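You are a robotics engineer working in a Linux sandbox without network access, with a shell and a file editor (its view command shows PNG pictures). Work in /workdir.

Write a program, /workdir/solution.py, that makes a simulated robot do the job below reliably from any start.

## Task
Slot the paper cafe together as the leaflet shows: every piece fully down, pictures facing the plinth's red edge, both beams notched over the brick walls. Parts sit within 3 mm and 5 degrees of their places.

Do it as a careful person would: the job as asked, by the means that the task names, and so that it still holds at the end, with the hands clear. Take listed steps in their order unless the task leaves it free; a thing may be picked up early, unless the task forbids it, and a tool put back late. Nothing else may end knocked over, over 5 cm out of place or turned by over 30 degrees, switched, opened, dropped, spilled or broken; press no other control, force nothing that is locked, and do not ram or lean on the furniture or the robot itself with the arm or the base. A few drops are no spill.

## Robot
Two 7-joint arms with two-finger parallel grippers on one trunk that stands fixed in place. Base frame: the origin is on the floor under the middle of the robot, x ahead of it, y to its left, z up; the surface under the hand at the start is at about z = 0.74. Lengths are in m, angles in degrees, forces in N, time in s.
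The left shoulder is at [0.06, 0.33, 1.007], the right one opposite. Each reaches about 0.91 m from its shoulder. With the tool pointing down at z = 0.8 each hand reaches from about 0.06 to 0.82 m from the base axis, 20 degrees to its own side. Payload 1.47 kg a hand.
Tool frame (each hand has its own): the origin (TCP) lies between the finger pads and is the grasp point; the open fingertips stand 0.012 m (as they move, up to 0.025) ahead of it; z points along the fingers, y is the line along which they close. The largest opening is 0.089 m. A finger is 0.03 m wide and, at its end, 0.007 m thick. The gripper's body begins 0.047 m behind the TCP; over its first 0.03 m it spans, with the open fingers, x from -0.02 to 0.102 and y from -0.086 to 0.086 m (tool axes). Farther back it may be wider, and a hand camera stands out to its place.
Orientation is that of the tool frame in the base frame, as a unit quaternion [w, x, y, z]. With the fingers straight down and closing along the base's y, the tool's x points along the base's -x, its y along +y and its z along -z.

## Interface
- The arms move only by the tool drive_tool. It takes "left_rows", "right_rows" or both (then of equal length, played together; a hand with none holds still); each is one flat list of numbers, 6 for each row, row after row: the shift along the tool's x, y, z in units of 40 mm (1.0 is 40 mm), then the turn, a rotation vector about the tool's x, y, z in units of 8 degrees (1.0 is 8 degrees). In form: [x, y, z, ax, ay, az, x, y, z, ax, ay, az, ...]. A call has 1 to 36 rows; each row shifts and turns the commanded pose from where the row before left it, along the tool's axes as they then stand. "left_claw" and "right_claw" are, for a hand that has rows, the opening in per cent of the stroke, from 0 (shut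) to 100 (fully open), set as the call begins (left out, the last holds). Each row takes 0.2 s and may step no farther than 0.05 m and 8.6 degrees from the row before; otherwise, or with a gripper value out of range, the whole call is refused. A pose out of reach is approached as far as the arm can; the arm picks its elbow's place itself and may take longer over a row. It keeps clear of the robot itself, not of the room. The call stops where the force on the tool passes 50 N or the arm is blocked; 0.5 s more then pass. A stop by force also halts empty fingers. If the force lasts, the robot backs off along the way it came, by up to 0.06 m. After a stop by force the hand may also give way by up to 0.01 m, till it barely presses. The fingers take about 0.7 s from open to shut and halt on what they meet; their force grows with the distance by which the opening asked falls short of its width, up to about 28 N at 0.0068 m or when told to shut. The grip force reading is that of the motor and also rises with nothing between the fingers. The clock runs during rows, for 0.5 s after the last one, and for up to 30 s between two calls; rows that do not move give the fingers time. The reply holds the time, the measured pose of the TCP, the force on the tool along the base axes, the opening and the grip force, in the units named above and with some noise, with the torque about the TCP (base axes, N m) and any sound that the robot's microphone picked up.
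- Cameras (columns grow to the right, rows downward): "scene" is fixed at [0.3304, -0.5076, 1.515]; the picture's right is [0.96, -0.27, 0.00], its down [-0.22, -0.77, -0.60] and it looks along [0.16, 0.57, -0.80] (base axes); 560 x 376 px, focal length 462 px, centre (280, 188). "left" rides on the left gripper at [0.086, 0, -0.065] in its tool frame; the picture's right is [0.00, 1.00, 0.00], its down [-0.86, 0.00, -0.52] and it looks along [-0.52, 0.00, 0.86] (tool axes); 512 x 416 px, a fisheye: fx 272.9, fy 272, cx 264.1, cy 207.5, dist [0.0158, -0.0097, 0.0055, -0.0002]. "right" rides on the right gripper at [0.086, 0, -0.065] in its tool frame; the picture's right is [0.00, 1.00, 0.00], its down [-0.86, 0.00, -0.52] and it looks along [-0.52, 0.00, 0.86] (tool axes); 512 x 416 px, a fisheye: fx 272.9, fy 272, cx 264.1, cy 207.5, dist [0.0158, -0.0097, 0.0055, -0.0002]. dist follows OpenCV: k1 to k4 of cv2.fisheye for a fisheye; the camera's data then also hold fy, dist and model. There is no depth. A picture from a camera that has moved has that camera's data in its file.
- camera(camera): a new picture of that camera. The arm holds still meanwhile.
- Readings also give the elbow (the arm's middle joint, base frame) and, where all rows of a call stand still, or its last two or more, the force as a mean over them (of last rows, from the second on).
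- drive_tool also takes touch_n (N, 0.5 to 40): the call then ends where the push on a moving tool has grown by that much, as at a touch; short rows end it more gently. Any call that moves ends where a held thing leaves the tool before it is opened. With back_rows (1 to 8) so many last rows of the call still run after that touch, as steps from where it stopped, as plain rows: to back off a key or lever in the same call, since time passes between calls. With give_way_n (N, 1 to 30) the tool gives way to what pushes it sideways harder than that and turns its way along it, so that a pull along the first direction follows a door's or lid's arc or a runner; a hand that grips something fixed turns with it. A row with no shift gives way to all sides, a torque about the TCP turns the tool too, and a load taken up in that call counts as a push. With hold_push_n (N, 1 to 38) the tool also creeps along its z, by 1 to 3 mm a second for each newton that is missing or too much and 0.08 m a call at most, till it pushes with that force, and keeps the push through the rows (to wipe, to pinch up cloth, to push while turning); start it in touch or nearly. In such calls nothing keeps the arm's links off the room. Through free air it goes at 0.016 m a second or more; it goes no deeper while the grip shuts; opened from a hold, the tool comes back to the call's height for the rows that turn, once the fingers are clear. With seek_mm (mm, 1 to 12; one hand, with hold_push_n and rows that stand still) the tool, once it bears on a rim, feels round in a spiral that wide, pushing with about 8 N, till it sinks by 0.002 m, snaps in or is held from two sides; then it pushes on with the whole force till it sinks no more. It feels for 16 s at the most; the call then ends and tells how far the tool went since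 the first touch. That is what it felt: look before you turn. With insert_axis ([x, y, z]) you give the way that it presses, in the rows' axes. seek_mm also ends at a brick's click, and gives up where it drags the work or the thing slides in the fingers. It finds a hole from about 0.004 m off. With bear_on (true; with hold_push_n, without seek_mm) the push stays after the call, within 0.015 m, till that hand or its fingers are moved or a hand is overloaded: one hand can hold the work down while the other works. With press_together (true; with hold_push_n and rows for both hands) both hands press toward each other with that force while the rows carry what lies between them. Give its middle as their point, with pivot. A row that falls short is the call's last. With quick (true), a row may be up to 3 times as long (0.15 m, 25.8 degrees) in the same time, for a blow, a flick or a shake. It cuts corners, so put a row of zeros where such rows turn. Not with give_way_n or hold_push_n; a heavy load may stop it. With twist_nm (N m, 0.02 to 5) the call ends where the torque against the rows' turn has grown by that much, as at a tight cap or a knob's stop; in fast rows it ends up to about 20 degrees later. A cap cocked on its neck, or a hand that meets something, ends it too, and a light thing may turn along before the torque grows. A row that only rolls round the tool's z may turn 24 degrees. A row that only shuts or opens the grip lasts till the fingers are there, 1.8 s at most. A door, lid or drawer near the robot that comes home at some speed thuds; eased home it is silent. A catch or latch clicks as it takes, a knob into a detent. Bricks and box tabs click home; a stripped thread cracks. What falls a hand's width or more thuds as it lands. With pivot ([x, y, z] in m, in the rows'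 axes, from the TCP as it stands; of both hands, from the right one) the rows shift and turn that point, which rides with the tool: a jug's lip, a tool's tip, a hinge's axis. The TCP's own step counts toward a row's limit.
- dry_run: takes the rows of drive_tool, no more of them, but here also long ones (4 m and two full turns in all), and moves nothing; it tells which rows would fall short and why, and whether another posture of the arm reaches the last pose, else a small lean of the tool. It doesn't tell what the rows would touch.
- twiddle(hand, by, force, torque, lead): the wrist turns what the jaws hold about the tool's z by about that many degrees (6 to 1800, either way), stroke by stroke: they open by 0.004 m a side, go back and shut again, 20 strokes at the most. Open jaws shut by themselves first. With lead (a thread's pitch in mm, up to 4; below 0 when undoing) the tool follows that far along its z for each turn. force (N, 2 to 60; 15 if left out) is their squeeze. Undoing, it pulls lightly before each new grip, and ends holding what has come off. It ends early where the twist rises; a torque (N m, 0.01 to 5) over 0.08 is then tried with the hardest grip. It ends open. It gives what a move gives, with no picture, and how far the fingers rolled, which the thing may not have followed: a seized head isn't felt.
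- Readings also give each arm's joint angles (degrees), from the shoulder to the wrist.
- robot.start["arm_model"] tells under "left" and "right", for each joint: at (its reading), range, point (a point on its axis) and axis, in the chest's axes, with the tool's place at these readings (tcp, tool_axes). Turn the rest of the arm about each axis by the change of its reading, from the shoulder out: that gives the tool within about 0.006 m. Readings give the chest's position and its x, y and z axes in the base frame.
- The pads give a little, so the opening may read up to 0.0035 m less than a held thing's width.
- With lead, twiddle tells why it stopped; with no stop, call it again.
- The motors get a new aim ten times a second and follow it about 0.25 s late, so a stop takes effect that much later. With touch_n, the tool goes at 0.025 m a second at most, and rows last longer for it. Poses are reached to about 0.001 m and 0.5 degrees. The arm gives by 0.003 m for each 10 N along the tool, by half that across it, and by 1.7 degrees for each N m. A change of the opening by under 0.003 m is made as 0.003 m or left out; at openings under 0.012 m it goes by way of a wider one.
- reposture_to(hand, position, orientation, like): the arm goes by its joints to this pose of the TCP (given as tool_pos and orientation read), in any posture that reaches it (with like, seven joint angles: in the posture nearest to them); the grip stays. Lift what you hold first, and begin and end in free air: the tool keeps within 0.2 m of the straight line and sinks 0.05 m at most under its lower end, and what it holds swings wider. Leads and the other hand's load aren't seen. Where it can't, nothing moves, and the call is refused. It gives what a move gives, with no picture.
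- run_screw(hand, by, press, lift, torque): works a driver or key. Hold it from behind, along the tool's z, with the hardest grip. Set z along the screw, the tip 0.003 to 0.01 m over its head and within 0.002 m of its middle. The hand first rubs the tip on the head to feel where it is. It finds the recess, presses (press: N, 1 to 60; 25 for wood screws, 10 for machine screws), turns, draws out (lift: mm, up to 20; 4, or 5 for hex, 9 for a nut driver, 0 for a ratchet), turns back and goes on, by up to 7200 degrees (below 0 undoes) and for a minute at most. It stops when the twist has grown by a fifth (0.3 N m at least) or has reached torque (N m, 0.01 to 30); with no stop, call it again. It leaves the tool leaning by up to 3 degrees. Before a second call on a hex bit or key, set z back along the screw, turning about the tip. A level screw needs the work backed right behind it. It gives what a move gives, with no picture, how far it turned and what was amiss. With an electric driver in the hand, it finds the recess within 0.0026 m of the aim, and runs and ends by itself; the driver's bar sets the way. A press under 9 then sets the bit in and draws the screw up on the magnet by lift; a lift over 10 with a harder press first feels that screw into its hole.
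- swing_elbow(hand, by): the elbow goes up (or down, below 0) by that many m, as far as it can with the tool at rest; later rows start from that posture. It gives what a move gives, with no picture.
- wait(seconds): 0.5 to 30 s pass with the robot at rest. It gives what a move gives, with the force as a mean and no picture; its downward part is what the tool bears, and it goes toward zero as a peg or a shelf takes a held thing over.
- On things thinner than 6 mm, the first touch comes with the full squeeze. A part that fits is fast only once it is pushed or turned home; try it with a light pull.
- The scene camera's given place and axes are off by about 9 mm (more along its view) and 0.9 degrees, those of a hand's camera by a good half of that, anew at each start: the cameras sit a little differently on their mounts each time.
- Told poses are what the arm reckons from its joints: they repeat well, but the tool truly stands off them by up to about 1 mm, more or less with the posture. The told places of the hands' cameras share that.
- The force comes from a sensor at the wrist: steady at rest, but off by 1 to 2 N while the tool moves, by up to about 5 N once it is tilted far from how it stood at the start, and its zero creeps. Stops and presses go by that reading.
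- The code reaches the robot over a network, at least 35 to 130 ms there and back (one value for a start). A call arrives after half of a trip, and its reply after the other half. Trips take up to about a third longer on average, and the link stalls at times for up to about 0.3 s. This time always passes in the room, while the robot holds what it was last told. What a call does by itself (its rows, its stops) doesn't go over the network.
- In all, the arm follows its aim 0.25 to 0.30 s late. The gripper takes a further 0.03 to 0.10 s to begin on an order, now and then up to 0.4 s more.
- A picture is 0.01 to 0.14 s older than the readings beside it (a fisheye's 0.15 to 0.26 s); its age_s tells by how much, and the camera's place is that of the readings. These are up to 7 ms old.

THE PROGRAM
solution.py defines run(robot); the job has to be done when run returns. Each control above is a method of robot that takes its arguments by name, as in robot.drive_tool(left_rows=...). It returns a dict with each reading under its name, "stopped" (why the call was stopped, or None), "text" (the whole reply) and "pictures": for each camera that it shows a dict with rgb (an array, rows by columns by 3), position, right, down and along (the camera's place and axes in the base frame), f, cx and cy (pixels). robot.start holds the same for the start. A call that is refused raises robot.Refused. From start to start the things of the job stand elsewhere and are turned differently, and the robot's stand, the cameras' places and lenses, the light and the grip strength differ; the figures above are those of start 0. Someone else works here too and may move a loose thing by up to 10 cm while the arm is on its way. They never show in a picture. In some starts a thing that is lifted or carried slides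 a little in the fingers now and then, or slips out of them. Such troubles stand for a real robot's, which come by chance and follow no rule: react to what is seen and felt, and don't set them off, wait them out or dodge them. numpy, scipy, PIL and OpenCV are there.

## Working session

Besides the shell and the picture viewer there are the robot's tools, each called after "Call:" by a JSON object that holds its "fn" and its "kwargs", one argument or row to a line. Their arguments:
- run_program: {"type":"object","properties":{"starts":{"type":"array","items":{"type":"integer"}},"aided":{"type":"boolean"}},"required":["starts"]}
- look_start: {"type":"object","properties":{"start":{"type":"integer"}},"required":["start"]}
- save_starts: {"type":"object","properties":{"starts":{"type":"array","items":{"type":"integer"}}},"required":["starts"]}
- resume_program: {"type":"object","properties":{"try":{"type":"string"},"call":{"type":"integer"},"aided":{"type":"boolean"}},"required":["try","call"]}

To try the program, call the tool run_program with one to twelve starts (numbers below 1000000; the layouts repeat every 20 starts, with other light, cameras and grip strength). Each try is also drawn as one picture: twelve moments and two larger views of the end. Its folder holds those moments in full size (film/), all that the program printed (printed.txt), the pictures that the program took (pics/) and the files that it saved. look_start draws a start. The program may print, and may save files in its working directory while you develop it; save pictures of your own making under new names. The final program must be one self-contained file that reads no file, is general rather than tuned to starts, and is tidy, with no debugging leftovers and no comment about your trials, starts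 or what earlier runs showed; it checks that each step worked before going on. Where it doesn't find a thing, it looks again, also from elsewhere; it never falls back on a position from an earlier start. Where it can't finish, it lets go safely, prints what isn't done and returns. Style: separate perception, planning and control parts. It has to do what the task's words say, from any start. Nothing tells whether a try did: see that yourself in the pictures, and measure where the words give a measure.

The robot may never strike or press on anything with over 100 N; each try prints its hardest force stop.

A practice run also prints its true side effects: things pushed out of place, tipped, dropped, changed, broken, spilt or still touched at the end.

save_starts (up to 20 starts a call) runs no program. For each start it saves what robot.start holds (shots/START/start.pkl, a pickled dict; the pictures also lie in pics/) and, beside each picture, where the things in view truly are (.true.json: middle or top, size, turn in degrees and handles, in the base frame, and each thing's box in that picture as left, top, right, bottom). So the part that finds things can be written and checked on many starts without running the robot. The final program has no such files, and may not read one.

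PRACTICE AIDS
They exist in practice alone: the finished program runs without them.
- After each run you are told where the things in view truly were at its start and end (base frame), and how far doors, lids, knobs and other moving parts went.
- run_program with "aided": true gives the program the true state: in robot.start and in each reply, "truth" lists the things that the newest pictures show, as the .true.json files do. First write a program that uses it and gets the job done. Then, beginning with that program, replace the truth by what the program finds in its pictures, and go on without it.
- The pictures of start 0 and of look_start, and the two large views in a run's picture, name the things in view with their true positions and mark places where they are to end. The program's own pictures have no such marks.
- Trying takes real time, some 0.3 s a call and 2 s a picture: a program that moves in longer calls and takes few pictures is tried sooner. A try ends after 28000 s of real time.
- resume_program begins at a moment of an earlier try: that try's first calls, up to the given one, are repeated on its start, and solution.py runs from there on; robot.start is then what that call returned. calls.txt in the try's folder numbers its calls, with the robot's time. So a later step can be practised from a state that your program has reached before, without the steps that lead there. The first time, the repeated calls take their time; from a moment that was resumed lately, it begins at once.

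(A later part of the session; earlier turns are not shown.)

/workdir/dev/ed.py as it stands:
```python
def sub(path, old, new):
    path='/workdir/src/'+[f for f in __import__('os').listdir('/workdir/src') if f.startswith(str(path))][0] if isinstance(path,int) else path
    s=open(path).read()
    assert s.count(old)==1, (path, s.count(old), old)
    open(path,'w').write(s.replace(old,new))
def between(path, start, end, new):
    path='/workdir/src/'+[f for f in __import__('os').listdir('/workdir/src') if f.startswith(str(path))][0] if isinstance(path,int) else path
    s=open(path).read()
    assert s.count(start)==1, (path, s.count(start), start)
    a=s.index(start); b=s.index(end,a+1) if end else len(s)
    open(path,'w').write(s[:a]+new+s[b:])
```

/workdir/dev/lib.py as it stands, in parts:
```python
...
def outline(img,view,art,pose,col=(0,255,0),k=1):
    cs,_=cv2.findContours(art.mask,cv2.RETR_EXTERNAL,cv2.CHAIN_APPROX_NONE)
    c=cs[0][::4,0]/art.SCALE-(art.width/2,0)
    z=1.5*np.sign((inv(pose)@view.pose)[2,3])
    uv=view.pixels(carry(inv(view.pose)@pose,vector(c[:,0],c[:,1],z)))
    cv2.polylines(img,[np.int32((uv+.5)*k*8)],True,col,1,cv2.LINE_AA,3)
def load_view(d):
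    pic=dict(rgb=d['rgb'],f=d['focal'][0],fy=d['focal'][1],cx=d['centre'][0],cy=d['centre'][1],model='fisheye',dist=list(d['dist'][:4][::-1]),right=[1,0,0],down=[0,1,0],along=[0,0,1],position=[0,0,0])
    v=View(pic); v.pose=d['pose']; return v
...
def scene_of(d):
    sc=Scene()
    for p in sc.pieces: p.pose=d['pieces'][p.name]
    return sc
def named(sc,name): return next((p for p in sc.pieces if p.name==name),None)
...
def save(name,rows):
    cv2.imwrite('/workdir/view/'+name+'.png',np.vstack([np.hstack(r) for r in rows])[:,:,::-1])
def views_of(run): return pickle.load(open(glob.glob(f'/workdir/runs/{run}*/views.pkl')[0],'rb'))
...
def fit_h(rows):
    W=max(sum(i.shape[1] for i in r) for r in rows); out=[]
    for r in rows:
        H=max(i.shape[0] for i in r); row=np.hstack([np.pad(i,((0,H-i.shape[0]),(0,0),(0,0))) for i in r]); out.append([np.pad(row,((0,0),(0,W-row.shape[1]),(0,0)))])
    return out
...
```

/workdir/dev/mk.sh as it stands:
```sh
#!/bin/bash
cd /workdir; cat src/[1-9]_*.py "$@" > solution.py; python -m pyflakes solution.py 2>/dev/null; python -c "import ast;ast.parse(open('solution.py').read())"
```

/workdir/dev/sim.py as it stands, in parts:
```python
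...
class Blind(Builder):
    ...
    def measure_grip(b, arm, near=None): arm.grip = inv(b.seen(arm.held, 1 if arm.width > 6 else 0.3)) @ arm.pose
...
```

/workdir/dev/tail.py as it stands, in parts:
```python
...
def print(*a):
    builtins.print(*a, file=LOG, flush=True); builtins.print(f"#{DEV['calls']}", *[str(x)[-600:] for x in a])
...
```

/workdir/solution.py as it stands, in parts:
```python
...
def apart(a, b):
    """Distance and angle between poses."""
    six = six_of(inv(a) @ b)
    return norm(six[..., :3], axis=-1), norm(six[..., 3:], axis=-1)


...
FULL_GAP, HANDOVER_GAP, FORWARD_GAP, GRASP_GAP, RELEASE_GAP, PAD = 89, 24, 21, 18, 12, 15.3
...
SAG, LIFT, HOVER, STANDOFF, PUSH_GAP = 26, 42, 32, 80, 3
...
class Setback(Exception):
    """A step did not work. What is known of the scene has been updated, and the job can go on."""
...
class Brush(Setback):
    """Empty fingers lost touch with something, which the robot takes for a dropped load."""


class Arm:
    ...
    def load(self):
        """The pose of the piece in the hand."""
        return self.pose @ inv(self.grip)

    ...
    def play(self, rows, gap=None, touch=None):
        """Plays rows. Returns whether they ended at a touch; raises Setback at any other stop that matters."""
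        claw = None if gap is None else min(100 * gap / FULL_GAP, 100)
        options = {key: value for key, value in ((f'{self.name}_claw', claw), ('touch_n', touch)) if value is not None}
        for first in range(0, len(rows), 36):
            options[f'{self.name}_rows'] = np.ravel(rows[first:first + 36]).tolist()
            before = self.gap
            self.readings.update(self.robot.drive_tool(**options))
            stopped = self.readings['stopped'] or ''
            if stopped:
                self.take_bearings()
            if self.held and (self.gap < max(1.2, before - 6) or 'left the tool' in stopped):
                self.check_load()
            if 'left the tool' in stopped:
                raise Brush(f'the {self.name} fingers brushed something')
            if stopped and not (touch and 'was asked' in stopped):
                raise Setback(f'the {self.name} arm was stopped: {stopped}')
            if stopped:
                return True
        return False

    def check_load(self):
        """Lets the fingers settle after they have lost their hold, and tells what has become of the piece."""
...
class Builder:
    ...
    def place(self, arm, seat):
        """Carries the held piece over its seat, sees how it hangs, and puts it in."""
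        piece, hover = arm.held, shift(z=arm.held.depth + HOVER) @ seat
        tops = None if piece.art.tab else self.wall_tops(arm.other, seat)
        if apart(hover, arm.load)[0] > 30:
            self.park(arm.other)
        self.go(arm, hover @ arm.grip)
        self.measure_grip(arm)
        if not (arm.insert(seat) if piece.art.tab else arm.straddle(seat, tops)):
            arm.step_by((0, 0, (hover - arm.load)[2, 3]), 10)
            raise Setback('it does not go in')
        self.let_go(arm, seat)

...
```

```bash
cd /workdir; awk '/#4[2-5][0-9] /' runs/035_start56/log.txt | grep -v "parked" | cut -c8-150 | sed 's/  */ /g' | sed -n 8,42p; cd dev; python - <<'E'
from lib import *
V=[d for d in views_of('035_start56') if 436<=d['call']<=459]; print([(d['call'],d['arm']) for d in V]); out=[]
for d in V:
    v=load_view(d); sc=scene_of(d); im=np.uint8(255*(v.rgb/255)**.7)
    for a in d['arms']:
        if a['held']: outline(im,v,named(sc,a['held']).art,a['pose']@inv(a['grip']),(255,255,0))
    out.append(im)
save('a',fit_h([out[:3],out[3:6]]))
E
```

```text
#426 near S([ 36. -33.9 -11.6 67.4 -67.4 -70.5] gain 0.20 like 0.83 cover 0.58)
#426 check S([ 36. -33.9 -12. 67.1 -67.1 -70.7] gain 0.20 like 0.83 cover 0.58)
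#426 = dresser centre [ 38. -33.9 27.4] yaw -90.0 tilt 3.0 TRUE 
#426 near S([ 9. -51.9 -12. 69.3 -69.3 -69.3] gain 0.21 like 0.91 cover 0.50)
#426 near S([ 9. -51.8 -11.4 69.7 -69.7 -69. ] gain 0.21 like 0.91 cover 0.50)
#426 check S([ 9. -51.9 -12. 69.3 -69.3 -69.3] gain 0.21 like 0.91 cover 0.50)
#426 = pot plant centre [ 9. -51.9 20.5] yaw -90.0 tilt 0.0 TRUE 
#426 near S([ 9. 19.6 -12. 68.5 -68.5 -69.8] gain 0.12 like 0.86 cover 0.49)
#426 near S([ 9. 19.1 -10.6 69.4 -70. -68.7] gain 0.12 like 0.86 cover 0.48)
#426 check S([ 9. 19.6 -12. 68.5 -68.5 -69.8] gain 0.12 like 0.86 cover 0.49)
#426 = counter centre [ 9.5 19.6 17.5] yaw -90.0 tilt 1.0 TRUE 
#426 near S([-19. -36.7 -12. 69. -69. -69.5] gain 0.15 like 0.79 cover 0.51)
#426 near S([-19. -36.8 -11.5 69.2 -69.4 -69.2] gain 0.15 like 0.80 cover 0.51)
#426 check S([-19. -36.7 -12. 69. -69. -69.5] gain 0.15 like 0.79 cover 0.51)
#426 = blue chair centre [-18.8 -36.7 15. ] yaw -90.0 tilt 0.4 TRUE 
#426 near S([-19. -1.6 -12. 68.7 -68.7 -69.6] gain 0.15 like 0.89 cover 0.53)
#426 near S([-19. -1.4 -11.4 69.5 -68.9 -69.8] gain 0.15 like 0.90 cover 0.53)
#426 check S([-19. -1.6 -12. 68.7 -68.7 -69.6] gain 0.15 like 0.89 cover 0.53)
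#426 = round table centre [-18.7 -1.6 12.7] yaw -90.0 tilt 0.8 TRUE 
#426 near S([-19. 33. -12. 69.1 -69.1 -69.4] gain 0.13 like 0.81 cover 0.50)
#426 near S([-19. 33.1 -11.2 69.6 -69.4 -69.3] gain 0.14 like 0.83 cover 0.50)
#426 check S([-19. 33. -12. 69.1 -69.1 -69.4] gain 0.13 like 0.81 cover 0.50)
#426 = red chair centre [-18.9 33. 15. ] yaw -90.0 tilt 0.2 TRUE 
#426 near S([-52. 50.2 -12. 69.2 -69.2 -69.3] gain 0.11 like 0.82 cover 0.42)
#426 near S([-52. 50.1 -12.4 68.8 -69.2 -69.2] gain 0.11 like 0.82 cover 0.42)
#426 check S([-52. 50.2 -12. 69.2 -69.2 -69.3] gain 0.11 like 0.82 cover 0.42)
#426 = flower box centre [-52. 50.2 8. ] yaw -90.0 tilt 0.1 TRUE 
#426 near S([-52. -54.1 -12. 69.1 -69.1 -69.4] gain 0.16 like 0.82 cover 0.49)
#426 near S([-52. -54.1 -11.9 69.1 -69.1 -69.4] gain 0.16 like 0.82 cover 0.49)
#426 check S([-52. -54.1 -12. 69.1 -69.1 -69.4] gain 0.16 like 0.82 cover 0.49)
#426 = chalkboard centre [-51.9 -54.1 12.2] yaw -90.0 tilt 0.3 TRUE 
#426 near S([ 64. -0.3 -12. 67.4 -67.4 -70.4] gain 0.22 like 0.84 cover 0.52)
#426 near S([ 64. -0.3 -12. 67.4 -67.4 -70.4] gain 0.22 like 0.84 cover 0.52)
#426 check S([ 64. -0.3 -12. 67.4 -67.4 -70.4] gain 0.22 like 0.84 cover 0.52)
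#426 = striped wall centre [66.4 -0.3 43.9] yaw -90.0 tilt 2.5 TRUE 
[(439, 'left'), (442, 'right'), (446, 'right'), (449, 'right'), (453, 'right'), (459, 'right')]
```

View /workdir/view/a.png

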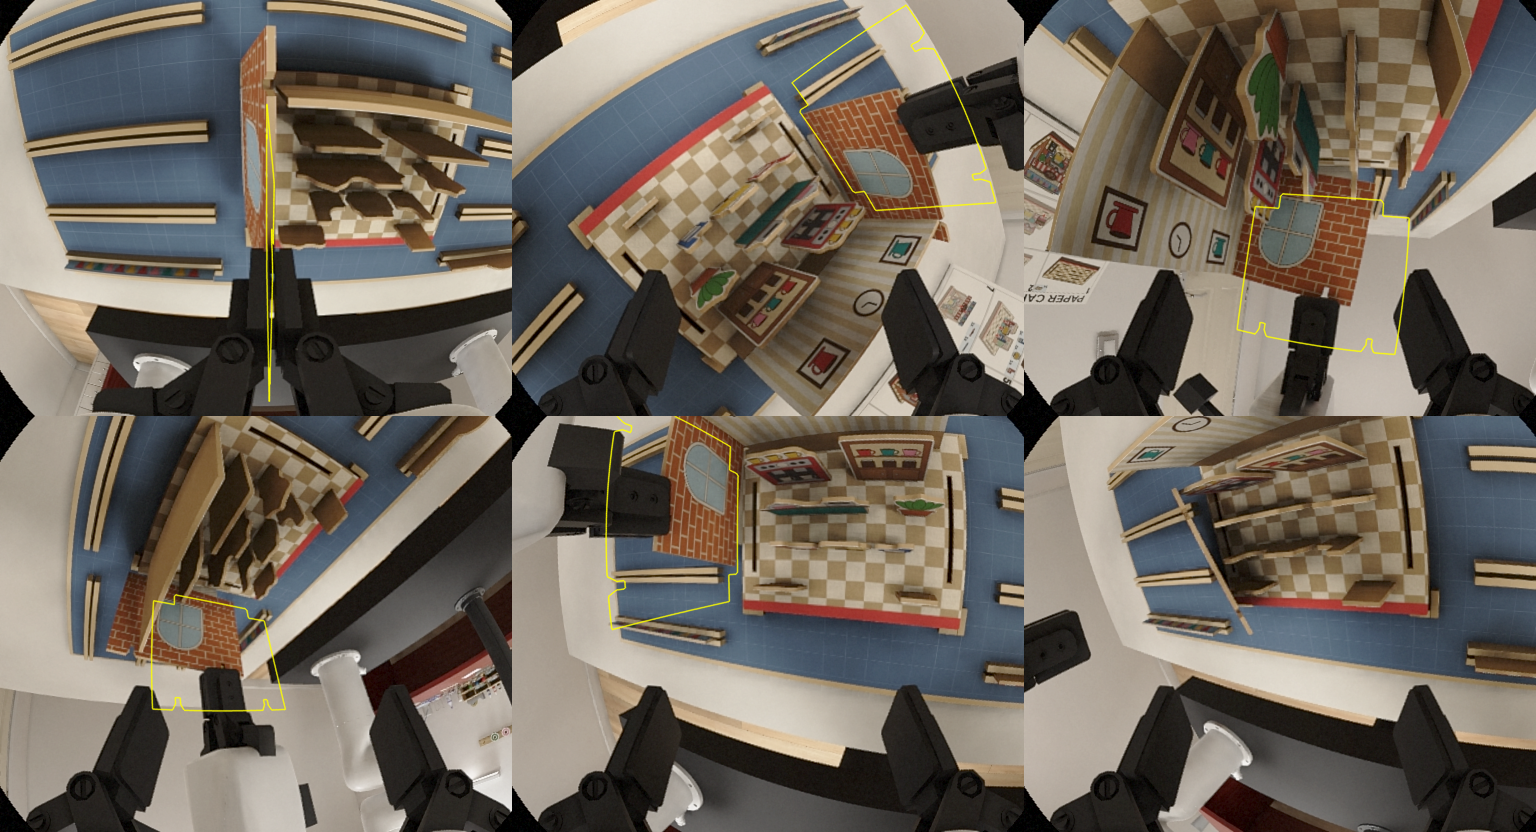

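```bash
cd /workdir/dev; cat > p_.py <<'E'
from ed import *
sub(5,'''        claw = None if gap is None else min(100 * gap / FULL_GAP, 100)
''','''        if self.held and self.gap < 1.2:
            self.check_load()
        claw = None if gap is None else min(100 * gap / FULL_GAP, 100)
''')
sub(5,'''raise Brush(f'the {self.name} fingers brushed something')''','''raise Brush('a hand lost touch with something')''')
sub(5,'''"""Empty fingers lost touch with something, which the robot takes for a dropped load."""''','''"""The robot stopped an empty hand for a dropped load: it brushed something, or the other hand lost its hold."""''')
sub(6,'''        self.measure_grip(arm)
        if not (arm.insert''','''        self.measure_grip(arm)
        if apart(hover, arm.load)[0] > HOVER - 7:
            raise Setback('it has slid too far to be lowered from here')
        if not (arm.insert''')
E
python p_.py; ./mk.sh; awk 'length>120' ../solution.py; grep -n "tries" sim.py | head -3; (OMP_NUM_THREADS=1 timeout 500 python sim.py "range(100,112)" 2>&1 | tail -15 | cut -c1-200)
```

```text
{'FAIL': 1, 'ok': 11}
```

```bash
cd /workdir/dev; wc -l sim.py; sed -n 1,200p sim.py | cut -c1-220 | tail -45; grep -n "FAIL" sim.log | tail -3 | cut -c1-400
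```

```text
209 sim.py
        except Setback as e: b.story.append('!' + str(e).replace('the ', '')[-22:])
def describe(g): return (f'pinch{g.width:.0f}/{g.gap:.0f}' if g.width > 3 else 'face') + f' b{g.bite:.0f}' + (f' p{g.pitch:.0f}' if g.pitch else f' l{np.degrees(np.arccos(min(abs(g.tool[2, 2]), 1))):.0f}' if g.width > 3 
SC = Scene(); SC.unsurveyed = []; PLANNER = Planner(SC)
def setup(seed, which=None):
    rng = np.random.default_rng(seed); k = seed % 14 if which is None else which
    for n, p in enumerate(SC.pieces): p.pose, p.attempts, p.failed_grasps = (p.seat if n < k else true_rail(p)), 1, []
    p = SC.pieces[k]; kit = shift(rng.choice([420, 470, 520, 570]), rng.choice([-140, -90, -40, 10, 60]), 767)
    bench = Bench(SC, p, kit, rng.uniform(0.8, 1.3), rng.uniform(0.35, 0.7))
    a, z = shift(z=LIFT) @ p.pose, shift(z=p.depth + HOVER) @ p.seat
    up = max(a[2, 3], z[2, 3]) + 10; solids = p.art.solids
    sag = [x for part in (0, 0.5, 1) for x in moved(shift(y=-SAG * part), solids)]
    for rise in (0, 15, 35, 60, 90):
        for lane in (0, -20, 20, -45, 45):
            h = max(a[2, 3], z[2, 3]) + rise; A, Z = a.copy(), z.copy(); A[2, 3] = Z[2, 3] = h
            B = Z.copy(); B[0, 3] += lane; C = B.copy(); B[1, 3] = A[1, 3]
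            way = [a, A, B, C, Z, z]; path = [a]
            for u, v in zip(way, way[1:]):
                d = six_of(inv(u) @ v); m = int(max(norm(d[:3]) / 6, norm(d[3:]) / 2))
                path += [frame(u[:3, 3] + (v - u)[:3, 3] * t) @ (u - np.pad(u[:3, 3:], ((0, 1), (3, 0)))) @ spin(*d[3:] * t) for t in np.arange(1, m + 1) / max(m, 1)]
            if gaps(np.array(path), sag, SC.piece_solids(p)).min() > 3: break
        else: continue
        break
    i = rng.integers(len(path) + 3); i = max(i - 4, 0); v = (path[min(i + 1, len(path) - 1)] - path[i])[:3, 3] * 25 * (i > 0) * rng.uniform(0.3, 1)
    bench.place(shift(z=-min(rng.uniform(0, 25), 20)) @ path[i] @ nudge(rng.normal(size=6) * (0.5, 0, 0.5, 1, 1, 2)), v + (0, 0, -300), rng.normal(size=3) * (1.5, 1.5, 0.7))
    bench.idle(2.5); bench.steady(); p.lose(bench.body('piece'))
    return bench, p, rng
def trial(seed, which=None, limit=16):
    W.RANDOM.bit_generator.state = np.random.default_rng(seed).bit_generator.state
    bench, p, rng = setup(seed, which); b = Blind(bench, rng); T = bench.body('piece'); t = time.time(); end = 'FAIL'
    bench.first = T
    try:
        while p.attempts < limit: b.attempt(b.advance, p)
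    except Done as e: end = str(e)
    line = f"{seed} {p.name[:9]} {p.middle(T).round().astype(int)} n{np.degrees(np.arccos(abs(T[2,2]))):.0f} {end} {'KNOCK%.0f ' % bench.knock if bench.knock > 1 else ''}a{p.attempts} " + ', '.join(f'{k}' + (f' x{n}' if 
    return end, line, bench, b, time.time() - t
def picture(bench, frame_, eye=(-1, 0.4, 0.9), size=300, span=130, middle=None):
    T, L, gl, R, gr = frame_[:5]; p = bench.piece; middle = p.middle(T) if middle is None else middle
    z = -unit(np.array(eye, float)); x = unit(np.cross(z, UP)); y = np.cross(z, x); u = np.linspace(-1, 1, size) * span / 2 / 600
    U, V = np.meshgrid(u, u); rays = unit(z + U.reshape(-1, 1) * x + V.reshape(-1, 1) * y)
    hands = [Solid(s.pose, s.half, (70, 70, 200)) for H, g in ((L, gl), (R, gr)) for s in moved(H, np.array(hand_solids(max(g, 0)) + [None], object)[[0, 1, 2, 5, 6, 7]])]
    solids = [Solid(TABLE.pose, TABLE.half, (200, 200, 200)), *bench.scene.drawn(p), *moved(T, [p.art.drawn]), *hands]
    _, c, f, _ = render(solids, middle - 600 * z, rays)
    return np.uint8(np.nan_to_num(c) * (0.75 + 0.2 * (f % 3))[:, None]).reshape(size, size, 3)
def job(a):
    try: end, line, _, _, t = trial(*a)
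8:107 striped w [185 -25 -12] n10 FAIL a16 !had to be pushed along x2, !no hand can get at it x5 [57s]
```

```bash
cd /workdir/dev; ./mk.sh; cp ../solution.py final_036.py; tail -12 sim.py | cut -c1-200; (OMP_NUM_THREADS=1 nohup python sim.py "range(100,240)" > sim_big.out 2>&1 &)
```

```text
    return np.uint8(np.nan_to_num(c) * (0.75 + 0.2 * (f % 3))[:, None]).reshape(size, size, 3)
def job(a):
    try: end, line, _, _, t = trial(*a)
    except Exception:
        import traceback; return 'ERR', f'{a} ' + traceback.format_exc()[-400:], 0
    return end, line, t
if __name__ == '__main__':
    from multiprocessing import Pool
    seeds = eval(sys.argv[1]); out = open('/workdir/dev/sim.log', 'w'); ends = []
    for end, line, t in Pool(2).imap(job, [s if isinstance(s, tuple) else (s,) for s in seeds]):
        print(line, f'[{t:.0f}s]', file=out, flush=True); ends.append(end)
    print({e: ends.count(e) for e in set(ends)})
```

Call:
{"fn": "run_program", "kwargs": {
  "starts": [68,69,70,71,72,73]
}}

```text
start 68: the program ran to its end; ended at 1073 s after 536 calls; force stops 0; side effects: none; picture: runs/036_start68/film.png
truly, at the start (base frame, m): espresso machine cutout middle [0.6, -0.115, 0.787], turned -90.0 degrees; dresser cutout middle [0.6, -0.205, 0.79], turned -90.0 degrees; counter cutout middle [0.6, 0.315, 0.781], turned -90.0 degrees; pot plant cutout middle [0.6, 0.22, 0.783], turned -90.0 degrees; red chair cutout middle [0.525, -0.105, 0.778], turned -90.0 degrees; round table cutout middle [0.525, 0.35, 0.776], turned -90.0 degrees; blue chair cutout middle [0.525, 0.22, 0.778], turned -90.0 degrees; flower box cutout middle [0.525, -0.21, 0.771], turned -90.0 degrees; chalkboard cutout middle [0.525, 0.282, 0.775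], turned -90.0 degrees; striped wall cutout middle [0.697, 0.06, 0.807], turned -90.0 degrees; brick wall cutout middle [0.69, 0.282, 0.807], turned -90.0 degrees; brick wall cutout middle [0.69, -0.162, 0.807], turned -90.0 degrees; bunting beam cutout middle [0.46, 0.282, 0.764], turned -90.0 degrees; awning beam cutout middle [0.46, -0.162, 0.77], turned -90.0 degrees; chequered plinth middle [0.57, 0.06, 0.759], turned -90.0 degrees; blue project board middle [0.575, 0.06, 0.751], turned -90.0 degrees
truly, at the end (base frame, m): espresso machine cutout middle [0.606, 0.096, 0.792], turned -89.0 degrees; dresser cutout middle [0.607, 0.025, 0.795], turned -90.0 degrees; counter cutout middle [0.579, 0.079, 0.785], turned -90.0 degrees; pot plant cutout middle [0.58, 0.007, 0.788], turned -90.0 degrees; red chair cutout middle [0.551, 0.092, 0.783], turned -90.0 degrees; round table cutout middle [0.551, 0.057, 0.78], turned -90.0 degrees; blue chair cutout middle [0.552, 0.023, 0.783], turned -90.0 degrees; flower box cutout middle [0.518, 0.109, 0.776], turned -90.0 degrees; chalkboard cutout middle [0.519, 0.005, 0.78], turned -90.0 degrees; striped wall cutout middle [0.637, 0.06, 0.811], turned -90.0 degrees; brick wall cutout middle [0.57, 0.139, 0.811], turned 0.0 degrees; brick wall cutout middle [0.57, -0.021, 0.811], turned -180.0 degrees; bunting beam cutout middle [0.61, 0.059, 0.86], turned 90.0 degrees; awning beam cutout middle [0.53, 0.06, 0.866], turned -90.0 degrees
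blue chair: it slipped out of the fingers
left brick wall: it has slid too far to be lowered from here
bunting beam: it slipped out of the fingers
The cafe is built.

start 69: the program ran to its end; ended at 810 s after 435 calls; force stops 0; side effects: none; picture: runs/036_start69/film.png
truly, at the start (base frame, m): espresso machine cutout middle [0.5, -0.215, 0.787], turned -90.0 degrees; dresser cutout middle [0.5, -0.305, 0.79], turned -90.0 degrees; counter cutout middle [0.5, 0.215, 0.781], turned -90.0 degrees; pot plant cutout middle [0.5, 0.12, 0.783], turned -90.0 degrees; red chair cutout middle [0.425, -0.205, 0.778], turned -90.0 degrees; round table cutout middle [0.425, 0.25, 0.776], turned -90.0 degrees; blue chair cutout middle [0.425, 0.12, 0.778], turned -90.0 degrees; flower box cutout middle [0.425, -0.31, 0.771], turned -90.0 degrees; chalkboard cutout middle [0.425, 0.182, 0.775], turned -90.0 degrees; striped wall cutout middle [0.597, -0.04, 0.807], turned -90.0 degrees; brick wall cutout middle [0.59, 0.182, 0.807], turned -90.0 degrees; brick wall cutout middle [0.59, -0.262, 0.807], turned -90.0 degrees; bunting beam cutout middle [0.36, 0.182, 0.764], turned -90.0 degrees; awning beam cutout middle [0.36, -0.262, 0.77], turned -90.0 degrees; chequered plinth middle [0.47, -0.04, 0.759], turned -90.0 degrees; blue project board middle [0.475, -0.04, 0.751], turned -90.0 degrees
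truly, at the end (base frame, m): espresso machine cutout middle [0.508, -0.003, 0.792], turned -90.0 degrees; dresser cutout middle [0.508, -0.074, 0.795], turned -90.0 degrees; counter cutout middle [0.48, -0.019, 0.785], turned -90.0 degrees; pot plant cutout middle [0.481, -0.092, 0.788], turned -90.0 degrees; red chair cutout middle [0.452, -0.007, 0.783], turned -90.0 degrees; round table cutout middle [0.452, -0.042, 0.78], turned -90.0 degrees; blue chair cutout middle [0.452, -0.076, 0.783], turned -90.0 degrees; flower box cutout middle [0.419, 0.011, 0.776], turned -90.0 degrees; chalkboard cutout middle [0.419, -0.094, 0.78], turned -90.0 degrees; striped wall cutout middle [0.537, -0.039, 0.811], turned -90.0 degrees; brick wall cutout middle [0.471, 0.041, 0.811], turned -180.0 degrees; brick wall cutout middle [0.471, -0.119, 0.811], turned -180.0 degrees; bunting beam cutout middle [0.511, -0.039, 0.86], turned -90.0 degrees; awning beam cutout middle [0.431, -0.04, 0.866], turned -90.0 degrees
The cafe is built.

start 70: the program ran to its end; ended at 818 s after 432 calls; force stops 0; side effects: none; picture: runs/036_start70/film.png
truly, at the start (base frame, m): espresso machine cutout middle [0.45, -0.165, 0.787], turned -90.0 degrees; dresser cutout middle [0.45, -0.255, 0.79], turned -90.0 degrees; counter cutout middle [0.45, 0.265, 0.781], turned -90.0 degrees; pot plant cutout middle [0.45, 0.17, 0.783], turned -90.0 degrees; red chair cutout middle [0.375, -0.155, 0.778], turned -90.0 degrees; round table cutout middle [0.375, 0.3, 0.776], turned -90.0 degrees; blue chair cutout middle [0.375, 0.17, 0.778], turned -90.0 degrees; flower box cutout middle [0.375, -0.26, 0.771], turned -90.0 degrees; chalkboard cutout middle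 [0.375, 0.232, 0.775], turned -90.0 degrees; striped wall cutout middle [0.547, 0.01, 0.807], turned -90.0 degrees; brick wall cutout middle [0.54, 0.232, 0.807], turned -90.0 degrees; brick wall cutout middle [0.54, -0.212, 0.807], turned -90.0 degrees; bunting beam cutout middle [0.31, 0.232, 0.764], turned -90.0 degrees; awning beam cutout middle [0.31, -0.212, 0.77], turned -90.0 degrees; chequered plinth middle [0.42, 0.01, 0.759], turned -90.0 degrees; blue project board middle [0.425, 0.01, 0.751], turned -90.0 degrees
truly, at the end (base frame, m): espresso machine cutout middle [0.458, 0.047, 0.792], turned -90.0 degrees; dresser cutout middle [0.457, -0.024, 0.795], turned -90.0 degrees; counter cutout middle [0.429, 0.031, 0.785], turned -90.0 degrees; pot plant cutout middle [0.429, -0.042, 0.788], turned -90.0 degrees; red chair cutout middle [0.401, 0.043, 0.783], turned -90.0 degrees; round table cutout middle [0.401, 0.009, 0.78], turned -90.0 degrees; blue chair cutout middle [0.401, -0.027, 0.783], turned -90.0 degrees; flower box cutout middle [0.368, 0.06, 0.776], turned -90.0 degrees; chalkboard cutout middle [0.369, -0.044, 0.78], turned -90.0 degrees; striped wall cutout middle [0.487, 0.011, 0.811], turned -90.0 degrees; brick wall cutout middle [0.42, 0.09, 0.811], turned -180.0 degrees; brick wall cutout middle [0.421, -0.07, 0.811], turned -180.0 degrees; bunting beam cutout middle [0.461, 0.01, 0.86], turned -90.0 degrees; awning beam cutout middle [0.381, 0.01, 0.866], turned -90.0 degrees
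The cafe is built.

start 71: the program ran to its end; ended at 904 s after 462 calls; force stops 0; side effects: none; picture: runs/036_start71/film.png
truly, at the start (base frame, m): espresso machine cutout middle [0.5, -0.265, 0.787], turned -90.0 degrees; dresser cutout middle [0.5, -0.355, 0.79], turned -90.0 degrees; counter cutout middle [0.5, 0.165, 0.781], turned -90.0 degrees; pot plant cutout middle [0.5, 0.07, 0.783], turned -90.0 degrees; red chair cutout middle [0.425, -0.255, 0.778], turned -90.0 degrees; round table cutout middle [0.425, 0.2, 0.776], turned -90.0 degrees; blue chair cutout middle [0.425, 0.07, 0.778], turned -90.0 degrees; flower box cutout middle [0.425, -0.36, 0.771], turned -90.0 degrees; chalkboard cutout middle [0.425, 0.132, 0.775], turned -90.0 degrees; striped wall cutout middle [0.597, -0.09, 0.807], turned -90.0 degrees; brick wall cutout middle [0.59, 0.132, 0.807], turned -90.0 degrees; brick wall cutout middle [0.59, -0.312, 0.807], turned -90.0 degrees; bunting beam cutout middle [0.36, 0.132, 0.764], turned -90.0 degrees; awning beam cutout middle [0.36, -0.312, 0.77], turned -90.0 degrees; chequered plinth middle [0.47, -0.09, 0.759], turned -90.0 degrees; blue project board middle [0.475, -0.09, 0.751], turned -90.0 degrees
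truly, at the end (base frame, m): espresso machine cutout middle [0.508, -0.054, 0.792], turned -90.0 degrees; dresser cutout middle [0.508, -0.124, 0.795], turned -90.0 degrees; counter cutout middle [0.481, -0.07, 0.785], turned -90.0 degrees; pot plant cutout middle [0.482, -0.142, 0.788], turned -90.0 degrees; red chair cutout middle [0.453, -0.058, 0.783], turned -89.0 degrees; round table cutout middle [0.453, -0.092, 0.78], turned -90.0 degrees; blue chair cutout middle [0.453, -0.127, 0.783], turned -90.0 degrees; flower box cutout middle [0.42, -0.041, 0.776], turned -89.0 degrees; chalkboard cutout middle [0.421, -0.145, 0.78], turned -90.0 degrees; striped wall cutout middle [0.534, -0.089, 0.811], turned -90.0 degrees; brick wall cutout middle [0.472, -0.01, 0.811], turned -179.0 degrees; brick wall cutout middle [0.472, -0.17, 0.811], turned -180.0 degrees; bunting beam cutout middle [0.512, -0.09, 0.86], turned -90.0 degrees; awning beam cutout middle [0.432, -0.091, 0.866], turned -90.0 degrees; chequered plinth middle [0.472, -0.09, 0.759], turned -90.0 degrees; blue project board middle [0.477, -0.09, 0.751], turned -90.0 degrees
The cafe is built.

start 72: the program ran to its end; ended at 799 s after 431 calls; force stops 0; side effects: none; picture: runs/036_start72/film.png
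truly, at the start (base frame, m): espresso machine cutout middle [0.6, -0.265, 0.787], turned -90.0 degrees; dresser cutout middle [0.6, -0.355, 0.79], turned -90.0 degrees; counter cutout middle [0.6, 0.165, 0.781], turned -90.0 degrees; pot plant cutout middle [0.6, 0.07, 0.783], turned -90.0 degrees; red chair cutout middle [0.525, -0.255, 0.778], turned -90.0 degrees; round table cutout middle [0.525, 0.2, 0.776], turned -90.0 degrees; blue chair cutout middle [0.525, 0.07, 0.778], turned -90.0 degrees; flower box cutout middle [0.525, -0.36, 0.771], turned -90.0 degrees; chalkboard cutout middle [0.525, 0.132, 0.775], turned -90.0 degrees; striped wall cutout middle [0.697, -0.09, 0.807], turned -90.0 degrees; brick wall cutout middle [0.69, 0.132, 0.807], turned -90.0 degrees; brick wall cutout middle [0.69, -0.312, 0.807], turned -90.0 degrees; bunting beam cutout middle [0.46, 0.132, 0.764], turned -90.0 degrees; awning beam cutout middle [0.46, -0.312, 0.77], turned -90.0 degrees; chequered plinth middle [0.57, -0.09, 0.759], turned -90.0 degrees; blue project board middle [0.575, -0.09, 0.751], turned -90.0 degrees
truly, at the end (base frame, m): espresso machine cutout middle [0.606, -0.054, 0.792], turned -90.0 degrees; dresser cutout middle [0.608, -0.124, 0.795], turned -90.0 degrees; counter cutout middle [0.579, -0.07, 0.785], turned -90.0 degrees; pot plant cutout middle [0.579, -0.142, 0.788], turned -90.0 degrees; red chair cutout middle [0.552, -0.058, 0.783], turned -90.0 degrees; round table cutout middle [0.551, -0.092, 0.78], turned -90.0 degrees; blue chair cutout middle [0.552, -0.127, 0.783], turned -90.0 degrees; flower box cutout middle [0.518, -0.04, 0.776], turned -90.0 degrees; chalkboard cutout middle [0.518, -0.144, 0.78], turned -90.0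 degrees; striped wall cutout middle [0.637, -0.09, 0.811], turned -90.0 degrees; brick wall cutout middle [0.57, -0.01, 0.811], turned 0.0 degrees; brick wall cutout middle [0.571, -0.17, 0.811], turned 180.0 degrees; bunting beam cutout middle [0.61, -0.09, 0.86], turned -90.0 degrees; awning beam cutout middle [0.531, -0.09, 0.866], turned -90.0 degrees
The cafe is built.

start 73: the program ran to its end; ended at 837 s after 438 calls; force stops 0; side effects: none; picture: runs/036_start73/film.png
truly, at the start (base frame, m): espresso machine cutout middle [0.5, -0.215, 0.787], turned -90.0 degrees; dresser cutout middle [0.5, -0.305, 0.79], turned -90.0 degrees; counter cutout middle [0.5, 0.215, 0.781], turned -90.0 degrees; pot plant cutout middle [0.5, 0.12, 0.783], turned -90.0 degrees; red chair cutout middle [0.425, -0.205, 0.778], turned -90.0 degrees; round table cutout middle [0.425, 0.25, 0.776], turned -90.0 degrees; blue chair cutout middle [0.425, 0.12, 0.778], turned -90.0 degrees; flower box cutout middle [0.425, -0.31, 0.771], turned -90.0 degrees; chalkboard cutout middle [0.425, 0.182, 0.775], turned -90.0 degrees; striped wall cutout middle [0.597, -0.04, 0.807], turned -90.0 degrees; brick wall cutout middle [0.59, 0.182, 0.807], turned -90.0 degrees; brick wall cutout middle [0.59, -0.262, 0.807], turned -90.0 degrees; bunting beam cutout middle [0.36, 0.182, 0.764], turned -90.0 degrees; awning beam cutout middle [0.36, -0.262, 0.77], turned -90.0 degrees; chequered plinth middle [0.47, -0.04, 0.759], turned -90.0 degrees; blue project board middle [0.475, -0.04, 0.751], turned -90.0 degrees
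truly, at the end (base frame, m): espresso machine cutout middle [0.507, -0.004, 0.792], turned -90.0 degrees; dresser cutout middle [0.507, -0.074, 0.795], turned -90.0 degrees; counter cutout middle [0.48, -0.02, 0.785], turned -90.0 degrees; pot plant cutout middle [0.481, -0.092, 0.788], turned -90.0 degrees; red chair cutout middle [0.452, -0.007, 0.783], turned -90.0 degrees; round table cutout middle [0.453, -0.042, 0.78], turned -90.0 degrees; blue chair cutout middle [0.452, -0.077, 0.783], turned -90.0 degrees; flower box cutout middle [0.42, 0.01, 0.776], turned -90.0 degrees; chalkboard cutout middle [0.419, -0.094, 0.78], turned -90.0 degrees; striped wall cutout middle [0.533, -0.04, 0.811], turned -90.0 degrees; brick wall cutout middle [0.472, 0.04, 0.811], turned 180.0 degrees; brick wall cutout middle [0.471, -0.12, 0.811], turned -180.0 degrees; bunting beam cutout middle [0.512, -0.04, 0.86], turned -90.0 degrees; awning beam cutout middle [0.432, -0.04, 0.866], turned -90.0 degrees
The cafe is built.
```

```bash
cd /workdir; cmp solution.py dev/final_036.py && echo same; wc solution.py; ls -d 03* */03* 2>/dev/null | head -30; cat dev/sim_big.out | tail -5; grep -c . dev/sim.log; grep FAIL dev/sim.log | cut -c1-200; ps aux | grep -c "sim"
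```

```text
same
  2085  13559 111178 solution.py
runs/030_start34
runs/030_start35
runs/030_start36
runs/030_start37
runs/031_start38
runs/031_start39
runs/031_start40
runs/031_start41
runs/032_start40
runs/033_start46
runs/033_start47
runs/033_start48
runs/033_start52
runs/033_start59
runs/033_start61
runs/034_start62
runs/034_start63
runs/034_start64
runs/034_start65
runs/034_start66
runs/034_start67
runs/035_start49
runs/035_start50
runs/035_start53
runs/035_start55
runs/035_start56
runs/035_start59
runs/036_start68
runs/036_start69
runs/036_start70
{'ok': 137, 'FAIL': 3}
140
107 striped w [185 -25 -12] n10 FAIL a16 !had to be pushed along x2, !no hand can get at it x5 [118s]
166 bunting b [  3 221 -14] n0 FAIL a16 !had to be pushed along, !no hand can get at it x6 [308s]
215 round tab [ -3 -19  17] n58 FAIL a16 !no hand can get at it x7 [57s]
1
```

```bash
cd /workdir; ls runs/036_start68 runs/036_start68/film; ls runs/036_start68/pics | tail -8; cat runs/036_start68/printed.txt | head -40; ls runs | tail -12
```

```text
runs/036_start68:
calls.txt
film
film.png
pics
printed.txt
solution.py

runs/036_start68/film:
00_0s.png
01_33s.png
02_68s.png
03_117s.png
04_166s.png
05_238s.png
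06_347s.png
07_483s.png
08_674s.png
09_789s.png
10_929s.png
11_1073s.png
575_left.json
575_left.png
579_left.json
579_left.png
584_left.json
584_left.png
590_right.json
590_right.png
blue chair: it slipped out of the fingers
left brick wall: it has slid too far to be lowered from here
bunting beam: it slipped out of the fingers
The cafe is built.
035_start49
035_start50
035_start53
035_start55
035_start56
035_start59
036_start68
036_start69
036_start70
036_start71
036_start72
036_start73
```

View /workdir/runs/036_start68/film.png

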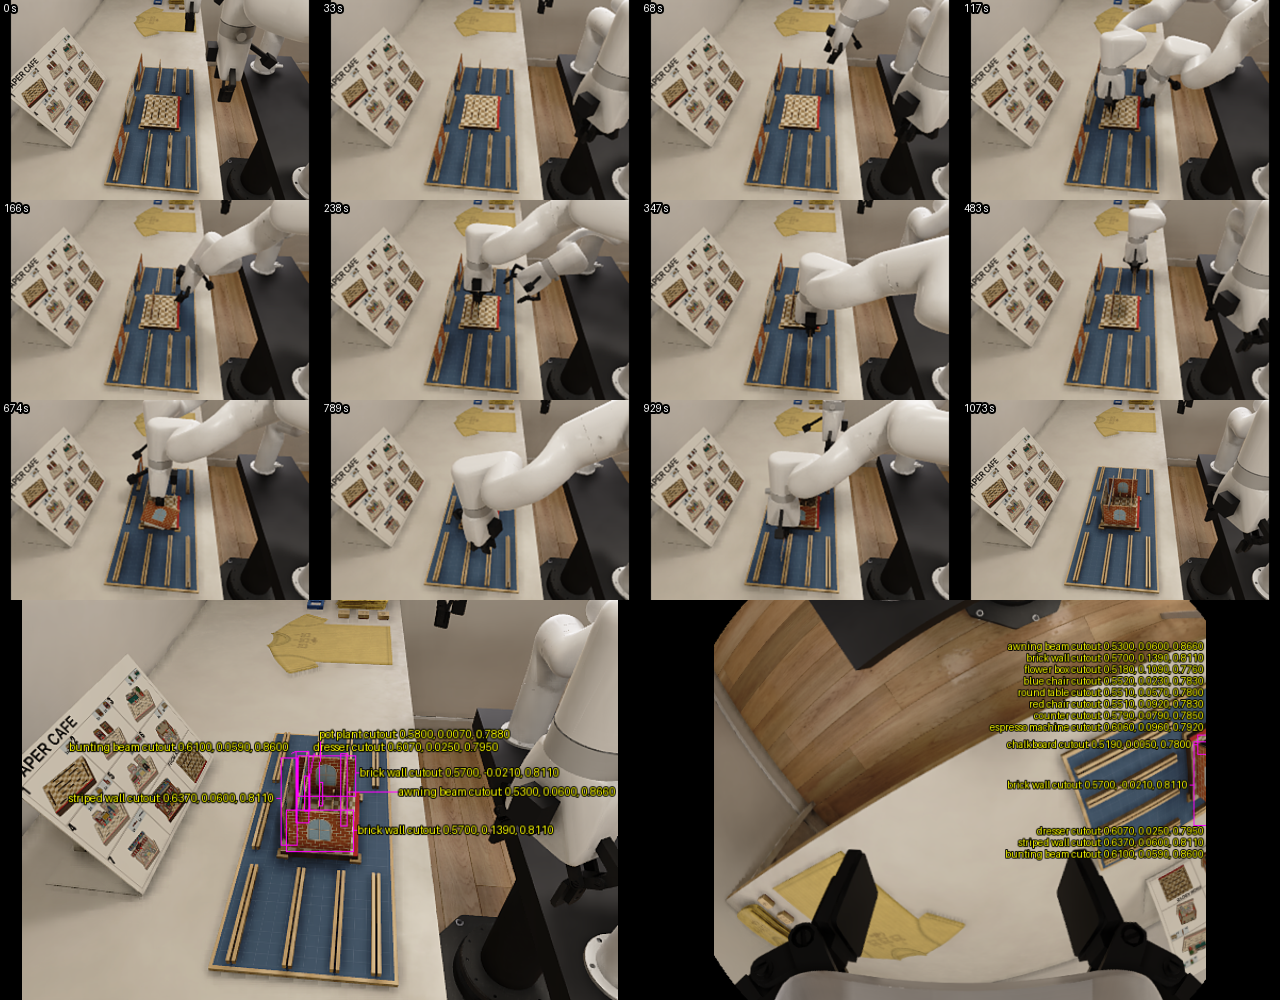

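```bash
cd /workdir; ls runs/036_start68/pics/*.png | tail -12; ls runs/036_start69/pics/*.png | tail -6; python3 -c "
from PIL import Image
import glob
a=sorted(glob.glob('runs/036_start68/pics/*.png'))[-6:]
b=sorted(glob.glob('runs/036_start69/pics/*.png'))[-3:]
W=Image.new('RGB',(512*3,416*3))
for i,f in enumerate(a+b):
    W.paste(Image.open(f).resize((512,416)),(512*(i%3),416*(i//3)))
W.save('dev/v.png')
"
```

```text
runs/036_start68/pics/530_right.png
runs/036_start68/pics/537_left.png
runs/036_start68/pics/540_right.png
runs/036_start68/pics/547_right.png
runs/036_start68/pics/552_right.png
runs/036_start68/pics/563_left.png
runs/036_start68/pics/566_left.png
runs/036_start68/pics/572_right.png
runs/036_start68/pics/575_left.png
runs/036_start68/pics/579_left.png
runs/036_start68/pics/584_left.png
runs/036_start68/pics/590_right.png
runs/036_start69/pics/455_left.png
runs/036_start69/pics/462_right.png
runs/036_start69/pics/465_left.png
runs/036_start69/pics/471_left.png
runs/036_start69/pics/477_left.png
runs/036_start69/pics/483_right.png
```

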